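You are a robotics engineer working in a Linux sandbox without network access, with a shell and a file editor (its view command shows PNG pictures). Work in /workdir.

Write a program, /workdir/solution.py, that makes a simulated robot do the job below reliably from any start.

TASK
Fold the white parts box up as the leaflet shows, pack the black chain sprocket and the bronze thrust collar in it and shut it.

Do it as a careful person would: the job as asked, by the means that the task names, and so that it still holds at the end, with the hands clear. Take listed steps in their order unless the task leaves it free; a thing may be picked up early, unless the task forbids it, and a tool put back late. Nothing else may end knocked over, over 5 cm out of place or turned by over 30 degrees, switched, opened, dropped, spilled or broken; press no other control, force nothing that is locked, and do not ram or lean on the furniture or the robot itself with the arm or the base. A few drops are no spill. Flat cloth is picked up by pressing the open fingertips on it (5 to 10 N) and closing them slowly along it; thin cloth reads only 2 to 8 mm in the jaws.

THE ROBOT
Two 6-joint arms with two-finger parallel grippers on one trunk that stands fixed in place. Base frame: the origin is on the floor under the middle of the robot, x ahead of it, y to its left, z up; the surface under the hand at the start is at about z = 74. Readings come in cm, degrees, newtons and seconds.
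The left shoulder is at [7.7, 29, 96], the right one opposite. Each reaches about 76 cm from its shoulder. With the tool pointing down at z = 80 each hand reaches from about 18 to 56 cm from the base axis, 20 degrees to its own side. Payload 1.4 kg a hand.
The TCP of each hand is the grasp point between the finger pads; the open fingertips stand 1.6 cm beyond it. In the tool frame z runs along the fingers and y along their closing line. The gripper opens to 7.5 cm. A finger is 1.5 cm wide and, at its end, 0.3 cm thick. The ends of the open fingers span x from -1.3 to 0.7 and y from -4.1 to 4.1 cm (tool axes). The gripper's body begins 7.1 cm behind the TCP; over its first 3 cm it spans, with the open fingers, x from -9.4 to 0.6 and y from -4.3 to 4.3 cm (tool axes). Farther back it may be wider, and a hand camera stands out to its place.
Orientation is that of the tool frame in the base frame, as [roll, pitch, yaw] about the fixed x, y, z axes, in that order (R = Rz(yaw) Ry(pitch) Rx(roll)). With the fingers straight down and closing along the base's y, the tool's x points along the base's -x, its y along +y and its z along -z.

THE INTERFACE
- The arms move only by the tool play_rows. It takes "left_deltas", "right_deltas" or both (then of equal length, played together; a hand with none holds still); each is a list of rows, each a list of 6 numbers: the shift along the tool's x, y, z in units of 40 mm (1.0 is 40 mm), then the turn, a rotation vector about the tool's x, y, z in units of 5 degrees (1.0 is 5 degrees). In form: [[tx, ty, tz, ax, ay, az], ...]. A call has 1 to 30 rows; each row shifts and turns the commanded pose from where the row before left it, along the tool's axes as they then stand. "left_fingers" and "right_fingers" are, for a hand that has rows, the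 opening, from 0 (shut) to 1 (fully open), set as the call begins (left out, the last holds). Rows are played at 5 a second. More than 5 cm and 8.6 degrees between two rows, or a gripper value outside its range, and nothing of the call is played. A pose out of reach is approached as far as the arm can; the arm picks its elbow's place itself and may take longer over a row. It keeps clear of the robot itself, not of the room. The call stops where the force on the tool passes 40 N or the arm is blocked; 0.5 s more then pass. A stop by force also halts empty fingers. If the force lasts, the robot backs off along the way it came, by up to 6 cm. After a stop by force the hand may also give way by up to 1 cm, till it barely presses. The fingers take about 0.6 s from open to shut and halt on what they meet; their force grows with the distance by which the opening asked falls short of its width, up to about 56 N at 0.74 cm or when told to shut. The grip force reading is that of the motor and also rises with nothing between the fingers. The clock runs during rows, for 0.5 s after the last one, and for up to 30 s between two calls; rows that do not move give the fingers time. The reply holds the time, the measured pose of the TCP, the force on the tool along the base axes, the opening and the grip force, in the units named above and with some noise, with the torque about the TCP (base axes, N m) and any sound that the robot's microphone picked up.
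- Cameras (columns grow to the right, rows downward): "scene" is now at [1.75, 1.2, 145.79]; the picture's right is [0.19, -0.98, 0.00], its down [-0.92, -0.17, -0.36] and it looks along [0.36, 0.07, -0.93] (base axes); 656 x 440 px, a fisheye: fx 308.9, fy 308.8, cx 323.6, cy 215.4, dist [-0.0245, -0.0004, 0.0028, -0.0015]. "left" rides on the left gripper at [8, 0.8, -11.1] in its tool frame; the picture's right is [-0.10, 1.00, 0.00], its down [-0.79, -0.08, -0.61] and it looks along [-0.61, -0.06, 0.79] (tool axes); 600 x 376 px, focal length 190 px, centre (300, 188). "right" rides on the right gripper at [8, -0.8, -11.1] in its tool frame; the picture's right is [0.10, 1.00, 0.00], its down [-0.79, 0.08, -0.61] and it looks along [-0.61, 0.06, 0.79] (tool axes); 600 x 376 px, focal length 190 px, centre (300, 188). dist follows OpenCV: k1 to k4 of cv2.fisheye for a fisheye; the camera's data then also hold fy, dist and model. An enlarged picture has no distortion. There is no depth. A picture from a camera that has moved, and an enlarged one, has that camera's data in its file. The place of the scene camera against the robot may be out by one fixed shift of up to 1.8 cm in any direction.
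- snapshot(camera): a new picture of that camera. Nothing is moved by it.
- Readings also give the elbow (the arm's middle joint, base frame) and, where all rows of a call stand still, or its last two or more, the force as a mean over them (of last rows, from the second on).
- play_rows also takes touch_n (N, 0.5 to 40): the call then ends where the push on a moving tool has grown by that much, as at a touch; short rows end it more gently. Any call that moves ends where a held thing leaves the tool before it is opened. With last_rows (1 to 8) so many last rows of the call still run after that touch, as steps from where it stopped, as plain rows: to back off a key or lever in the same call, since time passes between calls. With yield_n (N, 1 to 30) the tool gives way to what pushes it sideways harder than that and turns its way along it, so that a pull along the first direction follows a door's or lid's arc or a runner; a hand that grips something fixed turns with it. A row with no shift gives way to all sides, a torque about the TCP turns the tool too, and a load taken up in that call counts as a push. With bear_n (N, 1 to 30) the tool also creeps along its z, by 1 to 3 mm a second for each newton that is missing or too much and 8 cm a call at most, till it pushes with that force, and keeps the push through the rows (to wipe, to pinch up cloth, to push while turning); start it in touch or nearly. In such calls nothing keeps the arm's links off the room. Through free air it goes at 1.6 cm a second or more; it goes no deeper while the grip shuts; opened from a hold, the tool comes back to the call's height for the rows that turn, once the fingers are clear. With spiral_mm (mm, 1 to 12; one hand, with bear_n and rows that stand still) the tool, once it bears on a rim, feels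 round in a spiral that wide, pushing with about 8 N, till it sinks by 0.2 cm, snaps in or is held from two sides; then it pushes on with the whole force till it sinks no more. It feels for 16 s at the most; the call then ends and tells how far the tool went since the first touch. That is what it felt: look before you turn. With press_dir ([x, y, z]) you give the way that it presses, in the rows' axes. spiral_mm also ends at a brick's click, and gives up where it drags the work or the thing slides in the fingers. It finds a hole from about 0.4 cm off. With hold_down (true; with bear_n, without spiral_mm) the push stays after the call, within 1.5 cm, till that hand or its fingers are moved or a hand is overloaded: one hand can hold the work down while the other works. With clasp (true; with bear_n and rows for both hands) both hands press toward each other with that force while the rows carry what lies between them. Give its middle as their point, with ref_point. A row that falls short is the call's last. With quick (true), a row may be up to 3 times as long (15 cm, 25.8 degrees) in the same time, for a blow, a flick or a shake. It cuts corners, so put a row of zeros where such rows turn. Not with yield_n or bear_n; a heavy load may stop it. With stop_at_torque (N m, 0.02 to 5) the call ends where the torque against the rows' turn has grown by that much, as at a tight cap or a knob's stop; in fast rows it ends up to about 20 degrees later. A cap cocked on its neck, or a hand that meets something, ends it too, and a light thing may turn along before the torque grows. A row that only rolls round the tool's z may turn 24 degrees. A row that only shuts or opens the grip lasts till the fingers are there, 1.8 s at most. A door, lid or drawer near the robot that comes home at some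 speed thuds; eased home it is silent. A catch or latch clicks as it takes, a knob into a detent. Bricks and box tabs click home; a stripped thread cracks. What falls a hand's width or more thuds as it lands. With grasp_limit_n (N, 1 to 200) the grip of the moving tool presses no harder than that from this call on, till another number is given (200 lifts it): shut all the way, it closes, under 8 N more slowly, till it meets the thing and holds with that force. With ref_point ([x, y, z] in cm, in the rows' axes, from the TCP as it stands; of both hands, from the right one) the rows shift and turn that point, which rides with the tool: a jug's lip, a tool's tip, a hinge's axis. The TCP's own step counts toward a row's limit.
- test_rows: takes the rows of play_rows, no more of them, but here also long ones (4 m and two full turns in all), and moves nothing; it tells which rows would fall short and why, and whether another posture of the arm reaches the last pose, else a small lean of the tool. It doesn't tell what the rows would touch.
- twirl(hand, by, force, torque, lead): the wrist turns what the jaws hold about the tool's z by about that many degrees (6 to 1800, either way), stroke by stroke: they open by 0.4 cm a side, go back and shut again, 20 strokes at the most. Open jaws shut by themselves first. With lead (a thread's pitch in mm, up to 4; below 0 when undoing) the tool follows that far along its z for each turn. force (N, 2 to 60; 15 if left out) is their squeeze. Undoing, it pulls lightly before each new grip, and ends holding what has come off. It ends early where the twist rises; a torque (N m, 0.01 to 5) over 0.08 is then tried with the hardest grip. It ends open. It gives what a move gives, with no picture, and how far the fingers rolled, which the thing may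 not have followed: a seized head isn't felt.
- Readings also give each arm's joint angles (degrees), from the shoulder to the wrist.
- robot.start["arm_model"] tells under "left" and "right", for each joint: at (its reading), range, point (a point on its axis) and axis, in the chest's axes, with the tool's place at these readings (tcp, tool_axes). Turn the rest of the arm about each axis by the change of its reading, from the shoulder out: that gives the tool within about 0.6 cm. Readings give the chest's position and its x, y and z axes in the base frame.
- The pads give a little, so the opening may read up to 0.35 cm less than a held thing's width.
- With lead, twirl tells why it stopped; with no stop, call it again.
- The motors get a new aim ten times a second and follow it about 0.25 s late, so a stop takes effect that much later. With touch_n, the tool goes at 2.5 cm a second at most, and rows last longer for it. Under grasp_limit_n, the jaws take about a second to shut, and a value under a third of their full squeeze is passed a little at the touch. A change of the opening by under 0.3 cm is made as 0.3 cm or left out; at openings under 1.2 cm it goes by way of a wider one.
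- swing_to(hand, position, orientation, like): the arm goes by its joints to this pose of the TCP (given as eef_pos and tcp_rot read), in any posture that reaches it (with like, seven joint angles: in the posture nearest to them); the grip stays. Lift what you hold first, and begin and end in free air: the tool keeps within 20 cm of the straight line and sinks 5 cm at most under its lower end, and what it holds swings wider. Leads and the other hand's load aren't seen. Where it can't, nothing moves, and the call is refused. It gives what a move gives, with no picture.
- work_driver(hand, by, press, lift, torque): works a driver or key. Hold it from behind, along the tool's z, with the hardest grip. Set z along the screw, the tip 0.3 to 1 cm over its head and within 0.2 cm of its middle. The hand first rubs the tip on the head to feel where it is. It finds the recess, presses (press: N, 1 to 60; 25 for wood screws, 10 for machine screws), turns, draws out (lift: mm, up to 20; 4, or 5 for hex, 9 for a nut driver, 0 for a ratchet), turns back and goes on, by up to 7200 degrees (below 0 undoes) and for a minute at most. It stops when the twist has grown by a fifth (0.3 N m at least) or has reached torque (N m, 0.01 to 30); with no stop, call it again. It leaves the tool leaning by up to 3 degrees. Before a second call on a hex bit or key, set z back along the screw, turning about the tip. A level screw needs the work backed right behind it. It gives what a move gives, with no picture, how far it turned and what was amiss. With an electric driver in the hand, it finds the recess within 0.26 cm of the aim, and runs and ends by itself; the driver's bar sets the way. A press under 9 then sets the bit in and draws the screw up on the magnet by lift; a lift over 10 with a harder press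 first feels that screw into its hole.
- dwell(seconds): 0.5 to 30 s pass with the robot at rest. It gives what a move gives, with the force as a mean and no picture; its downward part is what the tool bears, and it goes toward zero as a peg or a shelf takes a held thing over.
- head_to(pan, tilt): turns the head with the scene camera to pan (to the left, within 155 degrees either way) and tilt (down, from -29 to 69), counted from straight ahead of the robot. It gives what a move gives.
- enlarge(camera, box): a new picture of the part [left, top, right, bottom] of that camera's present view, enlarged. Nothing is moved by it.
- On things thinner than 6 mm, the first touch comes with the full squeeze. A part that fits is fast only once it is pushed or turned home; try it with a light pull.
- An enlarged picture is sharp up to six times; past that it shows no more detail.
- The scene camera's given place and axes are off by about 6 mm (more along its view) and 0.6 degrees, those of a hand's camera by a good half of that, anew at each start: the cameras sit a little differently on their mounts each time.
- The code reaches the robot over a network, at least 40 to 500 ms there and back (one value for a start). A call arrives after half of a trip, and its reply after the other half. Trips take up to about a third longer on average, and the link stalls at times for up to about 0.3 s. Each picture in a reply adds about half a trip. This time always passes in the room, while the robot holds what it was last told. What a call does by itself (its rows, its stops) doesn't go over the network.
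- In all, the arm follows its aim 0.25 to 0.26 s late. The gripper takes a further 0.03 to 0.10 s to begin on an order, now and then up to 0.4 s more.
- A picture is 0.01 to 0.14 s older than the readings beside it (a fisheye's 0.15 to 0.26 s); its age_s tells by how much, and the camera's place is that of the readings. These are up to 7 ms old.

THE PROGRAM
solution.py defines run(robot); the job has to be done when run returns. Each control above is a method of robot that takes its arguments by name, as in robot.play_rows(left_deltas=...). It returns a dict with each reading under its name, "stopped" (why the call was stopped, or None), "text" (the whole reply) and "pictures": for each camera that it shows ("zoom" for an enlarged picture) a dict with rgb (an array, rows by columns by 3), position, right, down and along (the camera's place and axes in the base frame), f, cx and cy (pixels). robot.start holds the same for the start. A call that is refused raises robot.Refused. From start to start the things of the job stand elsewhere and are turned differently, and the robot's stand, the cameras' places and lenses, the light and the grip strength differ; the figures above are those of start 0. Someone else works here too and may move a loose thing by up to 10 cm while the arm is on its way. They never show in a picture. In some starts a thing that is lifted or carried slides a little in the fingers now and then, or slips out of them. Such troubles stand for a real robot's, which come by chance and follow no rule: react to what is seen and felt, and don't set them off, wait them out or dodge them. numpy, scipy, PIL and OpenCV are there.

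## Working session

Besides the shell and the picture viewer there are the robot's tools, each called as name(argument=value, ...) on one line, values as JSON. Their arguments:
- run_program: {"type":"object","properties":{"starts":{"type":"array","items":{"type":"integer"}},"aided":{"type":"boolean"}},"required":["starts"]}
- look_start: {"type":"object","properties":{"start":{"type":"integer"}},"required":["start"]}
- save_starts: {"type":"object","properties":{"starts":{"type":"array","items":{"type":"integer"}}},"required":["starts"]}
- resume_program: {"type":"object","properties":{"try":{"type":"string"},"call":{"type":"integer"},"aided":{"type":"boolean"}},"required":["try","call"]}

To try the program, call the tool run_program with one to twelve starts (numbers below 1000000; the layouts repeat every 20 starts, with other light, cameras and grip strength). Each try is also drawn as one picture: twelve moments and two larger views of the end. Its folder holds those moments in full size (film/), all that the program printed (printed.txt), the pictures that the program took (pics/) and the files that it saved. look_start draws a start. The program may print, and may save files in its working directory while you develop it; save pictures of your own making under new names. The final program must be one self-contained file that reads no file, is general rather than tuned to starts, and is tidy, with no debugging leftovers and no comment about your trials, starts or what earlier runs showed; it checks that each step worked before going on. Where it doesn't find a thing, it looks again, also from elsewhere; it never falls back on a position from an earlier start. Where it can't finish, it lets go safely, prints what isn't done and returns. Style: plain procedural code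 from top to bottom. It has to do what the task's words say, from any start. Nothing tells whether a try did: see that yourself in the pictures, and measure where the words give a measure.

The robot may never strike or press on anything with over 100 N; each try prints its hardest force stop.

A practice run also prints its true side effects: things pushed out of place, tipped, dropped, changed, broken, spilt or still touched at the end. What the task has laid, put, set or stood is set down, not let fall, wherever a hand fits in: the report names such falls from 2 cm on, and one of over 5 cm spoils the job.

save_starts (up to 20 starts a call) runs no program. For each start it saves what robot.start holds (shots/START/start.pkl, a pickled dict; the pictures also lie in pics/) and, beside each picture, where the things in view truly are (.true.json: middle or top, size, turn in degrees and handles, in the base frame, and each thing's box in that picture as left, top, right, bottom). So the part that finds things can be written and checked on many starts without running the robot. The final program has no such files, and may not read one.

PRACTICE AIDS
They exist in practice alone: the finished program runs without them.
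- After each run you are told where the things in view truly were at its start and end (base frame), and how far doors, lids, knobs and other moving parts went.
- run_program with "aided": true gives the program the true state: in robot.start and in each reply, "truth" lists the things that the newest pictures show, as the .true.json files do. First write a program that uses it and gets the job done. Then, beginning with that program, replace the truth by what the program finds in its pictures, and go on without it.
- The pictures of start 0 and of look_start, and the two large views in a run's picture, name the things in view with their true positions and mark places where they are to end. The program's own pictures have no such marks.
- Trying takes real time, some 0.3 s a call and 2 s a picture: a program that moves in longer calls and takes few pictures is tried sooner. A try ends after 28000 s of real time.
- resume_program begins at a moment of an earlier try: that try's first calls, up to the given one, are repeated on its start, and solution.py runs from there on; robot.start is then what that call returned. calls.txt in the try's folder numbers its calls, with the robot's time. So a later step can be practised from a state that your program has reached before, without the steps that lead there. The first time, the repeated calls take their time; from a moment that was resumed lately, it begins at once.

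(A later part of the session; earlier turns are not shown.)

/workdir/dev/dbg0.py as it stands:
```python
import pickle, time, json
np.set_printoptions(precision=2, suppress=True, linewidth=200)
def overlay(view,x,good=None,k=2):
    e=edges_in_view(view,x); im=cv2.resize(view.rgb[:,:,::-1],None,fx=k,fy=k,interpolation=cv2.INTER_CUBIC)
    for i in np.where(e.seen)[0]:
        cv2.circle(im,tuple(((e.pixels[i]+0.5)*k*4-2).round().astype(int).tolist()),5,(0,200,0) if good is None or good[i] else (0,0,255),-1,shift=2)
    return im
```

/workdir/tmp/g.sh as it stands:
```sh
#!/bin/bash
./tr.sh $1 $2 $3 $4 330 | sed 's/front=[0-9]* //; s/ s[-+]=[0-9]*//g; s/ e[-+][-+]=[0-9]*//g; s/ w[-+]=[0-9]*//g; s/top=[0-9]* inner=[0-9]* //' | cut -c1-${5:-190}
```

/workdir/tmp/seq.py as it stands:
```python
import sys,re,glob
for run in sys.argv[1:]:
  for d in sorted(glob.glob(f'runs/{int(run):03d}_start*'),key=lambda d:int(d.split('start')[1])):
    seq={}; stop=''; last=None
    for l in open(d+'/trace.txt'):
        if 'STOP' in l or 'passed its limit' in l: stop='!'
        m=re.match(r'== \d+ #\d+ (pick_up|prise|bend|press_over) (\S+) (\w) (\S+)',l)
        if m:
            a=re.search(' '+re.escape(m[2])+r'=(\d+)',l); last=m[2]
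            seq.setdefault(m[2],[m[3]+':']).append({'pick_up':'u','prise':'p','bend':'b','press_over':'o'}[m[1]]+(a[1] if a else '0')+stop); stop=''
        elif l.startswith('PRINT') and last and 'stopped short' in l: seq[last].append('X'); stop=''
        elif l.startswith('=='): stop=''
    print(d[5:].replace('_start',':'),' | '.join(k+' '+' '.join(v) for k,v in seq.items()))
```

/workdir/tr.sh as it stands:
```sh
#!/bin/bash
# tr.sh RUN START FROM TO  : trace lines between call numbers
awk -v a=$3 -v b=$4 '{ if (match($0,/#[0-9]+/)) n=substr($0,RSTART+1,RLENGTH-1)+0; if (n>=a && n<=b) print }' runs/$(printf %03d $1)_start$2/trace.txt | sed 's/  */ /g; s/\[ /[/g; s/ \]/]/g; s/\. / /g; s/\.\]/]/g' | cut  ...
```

```bash
cd /workdir && export OMP_NUM_THREADS=1; python3 tmp/seq.py 84 | cut -c1-250; f() { ./tr.sh 84 $1 $2 $3 330 | grep -v '>>' | sed 's/top=[0-9]* inner=[0-9]* //; s/ e[-+][-+]=[0-9]*//g; s/front=.. //; s/ w[-+]=..//g; s/ bro.*//' | cut -c1-175; echo; }; grep "^mount\|^room" runs/084_start29/trace.txt runs/082_start29/trace.txt; f 29 25 37; grep "take:13\|steer:6\|take:16" runs/084_start29/trace.txt | sed 's/  */ /g; s/ bro.*//' | cut -c1-170 | head -16
```

```text
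084:22 inner l: u20 | s+ l: u23 p37 p69 o77 | s- l: u24 p39 p69 o78
084:25 inner l: u24 | s+ l: u24 p42 p70 o76 | s- l: u23 p37 p70 o79
084:28 inner r: u21 | s+ l: u23 p38 p69 o76 | s- l: u22 p37 p67 o75
084:29 inner l: u18 | s+ l: u22 p37 p68 o78 | s- l: u22 X p39 X
084:31 inner l: u21 | s+ l: u17 p33 p62 o74 o80 | s- l: u0 u2 u3! u4! u25 p38 X o74 o80
runs/084_start29/trace.txt:room 18.0 -34.5 [62.5 39.  74. ] 22.5 [-0.22 -0.98  0.  ] [array([59.74, -4.59]), array([48.23, -4.26])] [[61.4, -4.3], [49.8, -3.9]]
runs/084_start29/trace.txt:mount [-0.37  0.02  0.68] [-0.01  0.06 -0.12] [ 0.04 -1.31  1.05  3.39  0.69  0.54]
runs/084_start29/trace.txt:mount [-0.17 -0.17  0.26] [-0.02  0.03 -0.13] [-0.86 -0.4  -0.19  4.84 -1.48 -0.12]
runs/082_start29/trace.txt:room 18.0 -34.5 [62.25 39.   74.  ] 22.556326 [-0.23 -0.97  0.  ] [array([59.74, -4.58]), array([48.23, -4.26])] [[61.4, -4.3], [49.8, -3.9]]
runs/082_start29/trace.txt:mount [-0.44  0.05  0.71] [-0.06  0.14  0.  ] [-0.03 -1.46  1.11  3.46  0.62  0.5 ]
runs/082_start29/trace.txt:mount [-0.39  0.05  0.63] [ 0.12  0.25 -0.03] [-0.95 -1.35  0.42  4.92 -1.43 -0.17]
#25 travel:9 r [10.8 -36.7 8] d [0.2 0.2 0] F [-8 2 0] op 7.50 g 0 B[32.4, 17.6, 74.1],30,0
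#27 take:12 r [11.8 -34.1 5.5] d [0.1 0.2 0.4] F [-11 -0 -0] op 7.50 g 0 tip [57.7 -5.6 79.8] est [[59.4, -5.2], [48.2, -4.3]] bla[61.4, -4.3, 74.8]t0
#29 take:12 r [13.1 -33.5 2.5] d [0.2 -0.2 0.5] F [-10 1 1] op 7.50 g 0 tip [58.8 -4.6 76.9] est [[58.9, -4.6], [48.2, -4.3]] bla[61.4, -4.3, 74.8]t0
#30 steer:2 r [13.8 -33.6 0.7] d [0 -0.2 0.3] F [-11 0 1] op 7.50 g 0 tip [59.2 -4.4 74.9] est [[58.9, -4.6], [48.2, -4.3]] bla[61.4, -4.3, 74.8]t0
#31 steer:6 r [13.8 -33.5 0.5] d [0.1 -0.3 0.5] F [-10 -0 1] op 7.50 g 0 tip [59.3 -4.4 74.9] est [[58.9, -4.6], [48.2, -4.3]] bla[61.4, -4.3, 74.8]t0
#33 play:11 r [13.8 -33.5 0.5] d [1.1 -0.1 0.3] F [9 -2 4] op 0.00 g 15 B[32.4, 17.6, 74.1],30,0
#33 take:16 r [13.8 -33.5 0.5] d [1.1 -0.1 0.3] F [9 -2 4] op 0.00 g 15 tip [60.1 -3.7 74.7] est [[58.9, -4.6], [48.2, -4.3]] bla[61.5, -4.3, 74.8]t0
#34 take:18 r [13.8 -33.5 0.5] d [1.3 -0.1 0.6] F [5 -2 2] op 0.68 g 0 tip [60.3 -3.7 75] est [[58.9, -4.6], [48.2, -4.3]] bla[61.5, -4.3, 74.8]t0
#35 take:21 r [13.8 -33.5 0] d [1.2 -0.1 0.9] F [8 -1 8] op 0.68 g 0 tip [60.2 -3.7 74.7] est [[58.9, -4.6], [48.2, -4.3]] bla[61.5, -4.2, 74.8]t0
#36 take:23 r [13.8 -33.5 0] d [0.9 -0 0.6] F [-8 -0 6] op 0.00 g 1 tip [59.8 -3.9 74.4] est [[58.9, -4.6], [48.2, -4.3]] bla[61.5, -4.3, 74.8]t0
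#37 take:23 r [13.8 -33.5 0] d [0.9 -0 0.6] F [-7 -0 5] op 0.00 g 2 tip [59.8 -3.9 74.4] est [[58.9, -4.6], [48.2, -4.3]] bla[61.5, -4.3, 74.8]t0

#31 steer:6 r [ 13.8 -33.5 0.5] d [ 0.1 -0.3 0.5] F [-10. -0. 1.] op 7.50 g 0 tip [59.3 -4.4 74.9] est [[58.9, -4.6], [48.2, -4.3]] bla[61.4, -4.3, 74.8]t0
#33 take:16 r [ 13.8 -33.5 0.5] d [ 1.1 -0.1 0.3] F [ 9. -2. 4.] op 0.00 g 15 tip [60.1 -3.7 74.7] est [[58.9, -4.6], [48.2, -4.3]] bla[61.5, -4.3, 74.8]t0
#55 steer:6 r [ 13.3 -33.7 0.4] d [-0.2 -0.1 -0.3] F [ 1. -0. 0.] op 7.46 g 0 tip [58.7 -5. 74.1] est [[58.6, -4.9], [47.4, -4.0]] bla[61.2, -4.4, 74.8]t0
#57 take:16 r [ 13.3 -33.7 0.4] d [-0. -0.1 -0.2] F [4. 0. 3.] op 1.07 g 0 tip [58.9 -4.9 74.1] est [[58.6, -4.9], [47.4, -4.0]] bla[62.5, -4.1, 74.8]t0
#79 steer:6 r [ 15.2 -34.2 0.2] d [-0.1 -0. -0.2] F [-2. 1. 1.] op 7.50 g 0 tip [60.7 -4.3 73.9] est [[60.6, -4.9], [47.4, -4.0]] bla[62.7, -4.0, 74.8]t0
#81 take:16 r [ 15.2 -34.2 0.2] d [ 0.2 -0.1 0.1] F [-5. 0. 2.] op 0.00 g 19 tip [61. -4.2 74.1] est [[60.6, -4.9], [47.4, -4.0]] bla[63.7, -2.5, 74.8]t0
#103 steer:6 r [ 4.3 -27.7 0.8] d [ 0.1 -0.1 -0.1] F [ 6. 1. -0.] op 7.48 g 0 tip [48.3 -4.2 74.7] est [[61.3, -2.0], [48.2, -4.0]] bla[63.8, -2.0, 74.8]t0
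#104 take:16 r [ 4.3 -27.7 0.8] d [ 0.1 -0.1 -0.1] F [10. 2. 2.] op 3.13 g 15 tip [48.4 -4.3 74.7] est [[61.3, -2.0], [48.2, -4.0]] bla[63.8, -2.0, 74.8]t0
#114 steer:6 r [-20.1 -41.5 1.9] d [-0.3 -0.1 -0.1] F [-4. -0. -0.] op 3.09 g 49 tip [ 33.8 -28.5 75.7] est [[61.3, -2.0], [48.2, -4.0]] bla[63.8, -2.0, 74.8]t0
#127 steer:6 r [ 16.5 -32.6 0.2] d [ 0.1 -0.6 0.6] F [ 0. -1. 2.] op 7.50 g 0 tip [61.5 -2.4 74.6] est [[60.8, -2.6], [34.0, -28.5]] bla[63.8, -2.0, 74.8]t0
#128 take:16 r [ 16.5 -32.6 0.2] d [ 0.2 -0.4 0.3] F [ 2. -1. 3.] op 2.72 g 13 tip [61.5 -2.3 74.4] est [[60.8, -2.6], [34.0, -28.5]] bla[63.9, -2.3, 74.8]t0
#138 steer:6 r [ -2.5 -43.8 2.1] d [-0.6 0.2 -0.4] F [-5. 2. 1.] op 2.64 g 49 tip [ 49.7 -21.4 75.6] est [[60.8, -2.6], [34.0, -28.5]] bla[52.5, -21.4, 75.6]t3
```

```bash
cd /workdir && ls && wc -l src/*.py && cat b.sh tr.sh tmp/g.sh
```

```text
b.sh
ck.py
dev
dry.py
mont.py
pics
runs
shots
solution.py
src
src_038
src_039
src_041
src_042
src_048
src_049
src_058
src_075
src_082
src_083
start0
tmp
tr.sh
trace.txt
  136 src/a_arm.py
  100 src/b_box.py
  183 src/c_motion.py
  293 src/d_vision.py
  142 src/e_plan.py
  155 src/f_look.py
  135 src/g_fold.py
  210 src/h_two.py
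  155 src/k_pack.py
  194 src/l_lid.py
   17 src/m_steps.py
   34 src/n_main.py
   19 src/z_run.py
 1773 total
#!/bin/bash
# dev build: all parts + debugging aids + stdin
cd /workdir; cat src/[a-y]_*.py dev/dbg0.py dev/dbg1.py - > solution.py
#!/bin/bash
# tr.sh RUN START FROM TO  : trace lines between call numbers
awk -v a=$3 -v b=$4 '{ if (match($0,/#[0-9]+/)) n=substr($0,RSTART+1,RLENGTH-1)+0; if (n>=a && n<=b) print }' runs/$(printf %03d $1)_start$2/trace.txt | sed 's/  */ /g; s/\[ /[/g; s/ \]/]/g; s/\. / /g; s/\.\]/]/g' | cut -c1-${5:-170}
#!/bin/bash
./tr.sh $1 $2 $3 $4 330 | sed 's/front=[0-9]* //; s/ s[-+]=[0-9]*//g; s/ e[-+][-+]=[0-9]*//g; s/ w[-+]=[0-9]*//g; s/top=[0-9]* inner=[0-9]* //' | cut -c1-${5:-190}
```

```bash
cd /workdir && cat src/a_arm.py src/b_box.py src/c_motion.py
```

```text
"""Folds the white parts box, packs the sprocket and the collar in it and shuts it.

Lengths are in cm. The box frame has its origin on the table under the middle of the
box's floor, u across the box, v towards the lid and w up.
"""
from contextlib import suppress
from functools import partial
from itertools import product
from types import SimpleNamespace

import cv2
import numpy as np
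from scipy.ndimage import map_coordinates
from scipy.spatial.transform import Rotation

TABLE = 74.0
HANDS = ("left", "right")
S = SimpleNamespace()  # the robot, its arms and the estimate of the scene


class Failed(Exception):
    """A step that can't be finished."""


# ---------------------------------------------------------------- arm geometry

JOINTS = [0, 1, 3, 4, 5, 6]  # the real joints among the seven that are read
OPEN = 7.5


def spin(axis, angle):
    """Rotation about x, y or z (0, 1, 2) by an angle or an array of angles."""
    R = np.zeros(np.shape(angle) + (3, 3))
    i, j = (axis + 1) % 3, (axis + 2) % 3
    R[..., axis, axis] = 1
    R[..., i, i] = R[..., j, j] = np.cos(angle)
    R[..., j, i] = np.sin(angle)
    R[..., i, j] = -np.sin(angle)
    return R


def matrix(vector):
    return Rotation.from_rotvec(vector).as_matrix()


def rotvec(R):
    return Rotation.from_matrix(R).as_rotvec()


def norm(vectors):
    return np.linalg.norm(vectors, axis=-1)


def make_arm(start, hand):
    """Link lengths and joint ranges from the robot's own arm model."""
    model = start["arm_model"][hand]
    point, axis = np.array(model["point"])[JOINTS], np.array(model["axis"])[JOINTS]
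    at = np.radians(model["at"])[JOINTS]
    wrist = point[5] + (point[4] - point[5]) @ axis[5] * axis[5]
    fore = point[3] - point[2]
    return SimpleNamespace(
        hand=hand,
        loaded=False,
        adrift=False,
        sign=axis[0, 2],
        base=np.r_[point[0, :2], point[1, 2]] + np.round(start["chest position"], 1),
        links=np.array([norm((point[1] - point[0])[:2]), norm(point[2] - point[1]),
                        norm(fore), norm(wrist - point[3])]),
        bend=at[1] + at[2] - np.arctan2(norm(fore[:2]), fore[2]),
        wrist=np.array(model["tool_axes"]) @ (wrist - model["tcp"]),
        limits=np.radians(model["range"])[JOINTS])


def forward(arm, q):
    """The joints' points and axes, the TCP and the tool's axes for joint angles q (..., 6)."""
    q1, q2, q3, q4, q5, q6 = np.moveaxis(q, -1, 0)
    plane = spin(2, arm.sign * q1)
    points = [arm.base + 0 * plane[..., 0]]
    for length, pitch in zip(arm.links, (np.pi / 2, q2, q2 + q3 - arm.bend, q2 + q3 + q4)):
        points.append(points[-1] + length * (plane @ spin(1, pitch))[..., 2])
    pitched = plane @ spin(1, q2 + q3 + q4)
    R = pitched @ spin(0, arm.sign * (q5 - np.pi / 2)) @ spin(2, arm.sign * q6)
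    axes = [arm.sign * plane[..., 2], plane[..., 1], plane[..., 1], plane[..., 1],
            arm.sign * pitched[..., 0], arm.sign * R[..., 2]]
    return np.stack(points + points[-1:], -2), np.stack(axes, -2), points[-1] - R @ arm.wrist, R


def inverse(arm, p, R):
    """Joint angles for TCP poses, without regard to the joints' ranges."""
    shoulder, upper, fore, drop = arm.links
    W = p + R @ arm.wrist - arm.base
    azimuth = np.arctan2(W[..., 1], W[..., 0])
    M = spin(2, -azimuth) @ R
    pitch = np.arctan2(M[..., 0, 2], M[..., 2, 2]) % (2 * np.pi)
    r = norm(W[..., :2]) - shoulder - drop * np.sin(pitch)
    z = W[..., 2] - drop * np.cos(pitch)
    elbow = np.arccos(np.clip((r * r + z * z - upper ** 2 - fore ** 2) / (2 * upper * fore), -1, 1))
    q2 = np.arctan2(r, z) - np.arctan2(fore * np.sin(elbow), upper + fore * np.cos(elbow))
    q3 = elbow + arm.bend
    return np.stack([arm.sign * azimuth, q2, q3, pitch - q2 - q3,
                     np.pi / 2 - arm.sign * np.arcsin(M[..., 1, 2]),
                     arm.sign * np.arctan2(M[..., 1, 0], M[..., 1, 1])], -1)


def slack(arm, q):
    """How far (degrees) the joints are from their stops and the elbow from being stretched."""
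    room = np.minimum(q - arm.limits[:, 0], arm.limits[:, 1] - q).min(-1)
    return np.degrees(np.minimum(room, q[..., 2] - arm.bend - 0.25))


def sag(arm, q):
    """By how much the links hang off the motors' angles under their weight."""
    points, axes, p, R = forward(arm, q)
    tool = p + R @ [-4.4, 0, -10]
    loads = np.stack([tool, points[..., 3, :], tool, tool, tool, tool], -2)
    torque = (np.cross(loads - points, [0, 0, -0.01]) * axes).sum(-1)
    return np.radians([0, 3, 0, 8.5, 6, 0]) * torque


def balls(arm, q, opening):
    """Spheres (x, y, z, radius) that fill out the gripper, the wrist and the arm."""
    finger = [(0.05, 0.12, 1.2, 0.45), (0.1, 0.3, -1, 0.6), (-2, 0.3, -1, 0.6), (-0.2, 0.6, -3.5, 0.9),
              (-2.2, 0.6, -3.5, 0.9), (-4.2, 0.6, -3.5, 0.9), (-0.5, 1.2, -6, 1.2), (-3.2, 1.2, -6, 1.2),
              (-5.8, 1.2, -6, 1.2), (-8.4, 1.2, -6.4, 1.2)]
    tool = [(x, side * (opening / 2 + y), z, r) for x, y, z, r in finger for side in (1, -1)]
    tool += [(x, y, -8.6, 1.5) for x in (-8.2, -5.7, -3.2, -0.7) for y in (-3.4, 0, 3.4)]
    tool += [(-4.4, 0, z, 3.2) for z in (-11, -14, -17)]
    tool = np.array(tool + [(8.7, 0, -12, 1.8), (1.5, 0, -12.3, 0.6), (4.5, 0, -12.3, 0.6)])
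    points, axes, p, R = forward(arm, q)
    shoulder, elbow, knuckle, wrist = np.moveaxis(points[..., 1:5, :], -2, 0)
    centres = [wrist - 2.4 * arm.sign * axes[..., 4, :], (wrist + knuckle) / 2]
    centres += [elbow + (knuckle - elbow) * t for t in np.linspace(0, 1, 7)]
    centres += [shoulder + (elbow - shoulder) * t for t in (0.3, 0.5, 0.7, 0.85)]
    centres = np.concatenate([p[..., None, :] + tool[:, :3] @ np.swapaxes(R, -1, -2),
                              np.stack(centres, -2)], -2)
    return centres, np.r_[tool[:, 3], 3.0, 3.0, [3.5] * 11]


# ---------------------------------------------------------------- the blank

HALF_CARD = 0.15


def mirrored(half):
    return half + [(-u, v) for u, v in reversed(half)]


def make_panels():
    """Each panel: its parent, a point on its crease, the way it lies from there, its outline."""
    panels = {
        "floor": (None, (0, 0), (0, 1), mirrored([(7.65, -7.65), (7.65, 7.65)])),
        "front": ("floor", (0, -7.65), (0, -1), mirrored([(7.82, -13.19), (7.82, -7.65)])),
        "top": ("front", (0, -13.19), (0, -1), mirrored([(7.45, -13.84), (7.45, -13.19)])),
        "inner": ("top", (0, -13.84), (0, -1), mirrored([(7.1, -19.2), (7.42, -13.84)])),
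        "back": ("floor", (0, 7.65), (0, 1), mirrored([(7.66, 7.65), (7.66, 13.14)])),
        "lid": ("back", (0, 13.14), (0, 1), mirrored([(7.25, 13.14), (7.25, 27.49)])),
        "flap": ("lid", (0, 27.49), (0, 1), mirrored([(6.76, 27.49), (5.56, 32.2)]))}
    side = [(7.65, -7.35), (13.17, -7.35), (13.17, 7.35), (7.65, 7.35)]
    ear = [(8.0, 7.35), (12.98, 7.35), (12.98, 11.33), (11.98, 13.35), (8.0, 13.35)]
    wing = [(7.22, 13.84), (8.14, 14.04), (9.23, 14.77), (10.57, 16.43), (11.9, 19.0), (11.9, 25.05),
            (7.22, 26.89)]
    for s in (-1, 1):
        panels["side", s] = ("floor", (s * 7.65, 0), (s, 0), np.array(side)[::s] * (s, 1))
        panels["wing", s] = ("lid", (s * 7.22, 0), (s, 0), np.array(wing)[::s] * (s, 1))
        for t in (-1, 1):
            panels["ear", s, t] = (("side", s), (0, t * 7.35), (0, t), np.array(ear)[::s * t] * (s, t))
    return panels


PANELS = make_panels()
NAMES = list(PANELS)


def lineage(name):
    return [] if name is None else [name] + lineage(PANELS[name][0])


MOVES = np.array([[crease in lineage(name) for crease in NAMES] for name in NAMES])


def list_edges(step=0.5):
    """Points along the floor's slots, both rims of all cut edges and the creases; their normals and panels."""
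    points, normals = [], []
    for s in (-1, 1):
        points += [(s * u, -7 - 0.24 * t, HALF_CARD) for u in np.arange(2.8, 5.7, step) for t in (-1, 1)]
        normals += [(0, t, 0) for _ in np.arange(2.8, 5.7, step) for t in (-1, 1)]
        points += [(s * 4.2 - 1.8 * t, -7, HALF_CARD) for t in (-1, 1)] * 4
        normals += [(t, 0, 0) for t in (-1, 1)] * 4
    owners = [0] * len(points)
    for k, (name, (_, _, _, outline)) in enumerate(PANELS.items()):
        creases = [PANELS[other][1:3] for other in NAMES[1:] if name in (other, PANELS[other][0])]
        for a, b in zip(np.array(outline), np.roll(outline, -1, axis=0)):
            length = norm(b - a)
            folded = any(max(abs((a - at) @ out), abs((b - at) @ out)) < 0.1 for at, out in creases)
            count = int(length / step / (1 + 0.5 * folded)) * (length > 1)
            for t in (np.arange(count) + 0.8) / (count + 0.6):
                u, v = a + (b - a) * t
                tab = name == "inner" and v < -19.19 and 2.2 < abs(u) < 6.1
                if not tab or 2.8 < abs(u) < 5.5:
                    for w in (0,) if folded else (HALF_CARD, -HALF_CARD):
                        points.append((u, v - 0.3 * tab, w))
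                        normals.append(((b - a)[1] / length, (a - b)[0] / length, 0))
                        owners.append(k)
    return np.array(points), np.array(normals), np.array(owners)


EDGE, EDGE_OUT, EDGE_PANEL = list_edges()
EDGE_FOLDED = EDGE[:, 2] == 0

# The estimate: the box's x, y and yaw, its creases' angles, each arm's joint offsets and camera
# mount, the scene camera's mount, and the play of the joints in the newest picture.
POSE = slice(0, 3)
CREASES = slice(3, 17)
MOUNT = {"left": slice(17, 29), "right": slice(29, 41), "scene": slice(41, 47)}
PLAY = slice(47, 53)
SLOT = {name: 2 + k for k, name in enumerate(NAMES)}


def angle(name):
    return np.degrees(S.x[SLOT[name]])


def panel_frames(x):
    """For each panel, the rotation and shift from the flat blank to the room, and its crease."""
    turns, shifts = [spin(2, x[2])], [np.array([x[0], x[1], TABLE + HALF_CARD])]
    axes, pivots = [np.array([0, 0, 1.0])], [shifts[0]]
    for name in NAMES[1:]:
        parent, at, out, _ = PANELS[name]
        R, t = turns[NAMES.index(parent)], shifts[NAMES.index(parent)]
        at, axis = np.array([*at, 0]), np.array([out[1], -out[0], 0.0])
        fold = spin(int(out[0] != 0), x[SLOT[name]] * axis.sum())
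        turns.append(R @ fold)
        shifts.append(t + R @ (at - fold @ at))
        axes.append(R @ axis)
        pivots.append(t + R @ at)
    return np.array(turns), np.array(shifts), np.array(axes), np.array(pivots)


# ---------------------------------------------------------------- moving the arms

LAG_UP = np.radians([0.42, 1.12, 0.85, 1.25, 1.1, 0.9])  # how far friction makes the joints trail
LAG_DOWN = np.radians([0.45, 1.45, 1.05, 1.3, 1.1, 1.0])
BACKLASH = np.array([0.42, 0.08, 0.04, 0.03, 0.13, 0.07])  # the links trail by this share of it again
STIFFNESS = np.array([70, 80, 80, 10, 10, 10]) * 100.0  # N cm per radian
DOWN = np.diag([-1.0, 1, -1])
TIP = np.array([0.05, 0, 1.6])  # between the fingertips, in the tool frame


def other(arm):
    return S.arms[HANDS[arm.hand == "left"]]


def read(reply):
    """Takes in the readings of a reply."""
    for hand, arm in S.arms.items():
        R = Rotation.from_euler("xyz", reply[hand + "_tcp_rot"], degrees=True).as_matrix()
        arm.q = inverse(arm, np.array(reply[hand + "_eef_pos"]), R)
        arm.opening, arm.felt = reply[hand + "_opening"], np.array(reply[hand + "_force"])
        if reply["stopped"]:
            arm.sent, arm.adrift = arm.q, True
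    return reply


def to_room(points, R):
    """Poses in the box frame as poses in the room."""
    turn = spin(2, S.x[2])
    return np.array(points, float) @ turn.T + [S.x[0], S.x[1], TABLE], turn @ R


def to_box(point, R):
    turn = spin(2, S.x[2])
    return (point - [S.x[0], S.x[1], TABLE]) @ turn, turn.T @ R


def aims_for(arm, points, R, at=TIP):
    """The joint readings at which the tool's point `at` truly is at these poses in the room."""
    q = inverse(arm, points - R @ at, R)
    return q - S.x[MOUNT[arm.hand]][:6] - sag(arm, q)


def pose_at(arm, aim, at=TIP):
    _, _, p, R = forward(arm, link_angles(arm, aim, 0, S.x))
    return p + R @ at, R


def where(arm, at=TIP):
    """Where a point of the tool is now, in the box frame."""
    _, _, p, R = forward(arm, link_angles(arm, arm.q, arm.sent - arm.q, S.x))
    return (p + R @ at - [S.x[0], S.x[1], TABLE]) @ spin(2, S.x[2])


def straight(start, poses, speed, turn_speed):
    """A pose for each row along straight lines from start through these poses."""
    points, turns = [], []
    for (p0, R0), (p1, R1) in zip([start] + poses, poses):
        turn = rotvec(R0.T @ R1)
        count = int(max(norm(p1 - p0) / speed, np.degrees(norm(turn)) / turn_speed) * 5) + 1
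        shares = np.arange(1, count + 1)[:, None] / count
        points.append(p0 + (p1 - p0) * shares)
        turns.append(R0 @ matrix(turn * shares))
    return np.concatenate(points), np.concatenate(turns)


def rows_for(arm, aims, force=None, at=TIP):
    """The rows that run the joints through these aims, leading them by their lag and by the force to be given."""
    if slack(arm, np.array(aims)).min() < -2:
        raise Failed(f"a pose is out of the {arm.hand} arm's reach")
    start_force = arm.force
    arm.force = start_force if force is None else spin(2, S.x[2]) @ force
    rows, (_, _, p0, R0) = [], forward(arm, arm.sent)
    for k, aim in enumerate(aims):
        points, axes, p, R = forward(arm, aim)
        push = start_force + (arm.force - start_force) * (k + 1) / len(aims)
        give = np.cross(axes, p + R @ at - points) @ push / STIFFNESS
        arm.lag = np.clip(arm.lag + 12 * (aim - arm.aim), -LAG_DOWN, LAG_UP)
        arm.aim, arm.sent = aim, np.clip(aim + arm.lag * (1 + BACKLASH) + give, *arm.limits.T)
        for p1, R1 in zip(*straight((p0, R0), [forward(arm, arm.sent)[2:]], 24, 42)):
            rows.append(np.r_[(p1 - p0) @ R0 / 4, np.degrees(rotvec(R0.T @ R1)) / 5].tolist())
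            p0, R0 = p1, R1
    return rows


def play(arm, aims, opening=None, force=None, at=TIP, **options):
    """Runs an arm through these aims and checks that it gets there."""
    start_force, rows = arm.force, rows_for(arm, aims, force, at)
    if opening is not None:
        options = {arm.hand + "_fingers": float(np.clip(opening / OPEN, 0, 1)), "grasp_limit_n": 200, **options}
    for k in range(0, len(rows), 30):
        reply = read(S.robot.play_rows(**{arm.hand + "_deltas": rows[k:k + 30]}, **options))
        S.heard += reply["text"]
        if "left the tool" in str(reply["stopped"]) and not arm.loaded:  # card that bends away between the fingers
            if norm(other(arm).force):
                play(other(arm), [other(arm).aim] * 2)
            return play(arm, aims[np.argmin(norm(np.array(aims) - arm.q)):], at=at, **options)
        if reply["stopped"]:
            arrived = norm(pose_at(arm, arm.q)[0] - pose_at(arm, arm.aim)[0]) < 1.6
            if arrived and "blocked" in reply["stopped"] and norm(start_force) + norm(arm.force) > 3:
                return  # a pressing hand counts as blocked
            arm.aim, arm.force = arm.q, np.zeros(3)
            raise Failed(f"the {arm.hand} hand stopped short: {reply['stopped']}")
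        arm.adrift |= "out of reach" in reply["text"]
    if "out of reach" in reply["text"] and norm(pose_at(arm, arm.q)[0] - pose_at(arm, arm.aim)[0]) > 3:
        raise Failed(f"the {arm.hand} hand can't get there")


def move(arm, poses, at=TIP, speed=8, turn_speed=30, rows=0, **options):
    """Takes the tool's point `at` through poses of the box frame, in at least so many rows."""
    way = straight(pose_at(arm, arm.aim, at), [to_room(*pose) for pose in poses], speed, turn_speed)
    aims = list(aims_for(arm, *way, at))
    play(arm, aims + aims[-1:] * max(1, int(rows) - len(aims)), at=at, **options)


def swing(arm, aim):
    """Goes there by the robot's own means, which also sets the commanded pose anew."""
    _, _, p, R = forward(arm, aim)
    try:
        read(S.robot.swing_to(hand=arm.hand, position=p.tolist(), like=np.insert(np.degrees(aim), 2, 0).tolist(),
                              orientation=Rotation.from_matrix(R).as_euler("xyz", degrees=True).tolist()))
    except S.robot.Refused as refusal:
        raise Failed(f"the {arm.hand} arm finds no way: {refusal}") from refusal
    arm.sent, arm.aim, arm.force, arm.adrift = aim, arm.q, np.zeros(3), False
    arm.lag = np.clip(aim - arm.q, -LAG_DOWN, LAG_UP)


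def glide(arm, aim, **options):
    """Goes there through free air, all joints turning evenly; the arm draws back where something is in its way."""
    distance = norm(forward(arm, aim)[2] - forward(arm, arm.aim)[2])
    shares = np.linspace(0, 1, int(max(distance / 4, np.degrees(abs(aim - arm.aim).max()) / 7)) + 2)[1:, None]
    bows = np.arange(4)[:, None, None] * np.sin(np.pi * shares) * np.radians([0, -9, 6, 1, 0, 0])
    paths = arm.aim + (aim - arm.aim) * shares + bows
    centres, radii = balls(arm, paths, OPEN)
    ease = np.minimum((room_gap(centres) - radii).min(2), slack(arm, paths))
    path = paths[np.argmax(np.minimum(ease, 2).sum(1) - 0.3 * np.arange(4))]
    play(arm, list(path) + [aim], force=np.zeros(3), **options)


def pointing(heading, lean=0, towards=0):
    """The tool pointing down, its camera towards heading, its top leaning that way (degrees)."""
    axis = spin(2, np.radians(towards))[:, 1]
    return matrix(axis * np.radians(lean)) @ spin(2, np.radians(heading + 180)) @ DOWN


def rise(arm, height):
    """Lifts the fingertips straight up to that height over the table, if they are lower."""
    point, R = pose_at(arm, arm.aim)
    if point[2] < TABLE + height - 0.5:
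        aims = aims_for(arm, *straight((point, R), [(np.r_[point[:2], TABLE + height], R)], 12, 30))
        play(arm, list(np.clip(aims, *(arm.limits + [0.03, -0.03]).T)), force=np.zeros(3))


def parked(arm, wrist):
    """The joints with the hand out of the way at its own side, the last one at this angle."""
    return np.r_[inverse(arm, np.array([27, -38 * arm.sign, 99.0]), DOWN)[:5], wrist]


def park(arm):
    if norm(parked(arm, arm.aim[5]) - arm.aim) > 0.1:
        rise(arm, S.safe_height)
        glide(arm, parked(arm, arm.aim[5]))


def travel(arm, point, R, opening, alone=True):
    """Takes a hand over the box's walls to a pose above them."""
    goal = aims_for(arm, *to_room(point, R))
    if alone:
        park(other(arm))
    elif abs(goal[5] - arm.aim[5]) > 0.5:
        glide(arm, parked(arm, goal[5]))
    if norm(pose_at(arm, goal)[0] - pose_at(arm, arm.aim)[0]) > 7 or norm(goal - arm.aim) > 0.5:
        rise(arm, S.safe_height)
    glide(arm, goal, opening=opening)
    if arm.adrift:
        swing(arm, goal)


def touch_down(arm, pose, force, **options):
    """Comes down gently on this pose and presses with that force."""
    move(arm, [(pose[0] + [0, 0, 1], pose[1])], **options)
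    move(arm, [pose], speed=1.5, force=[0, 0, -force], rows=6)
```

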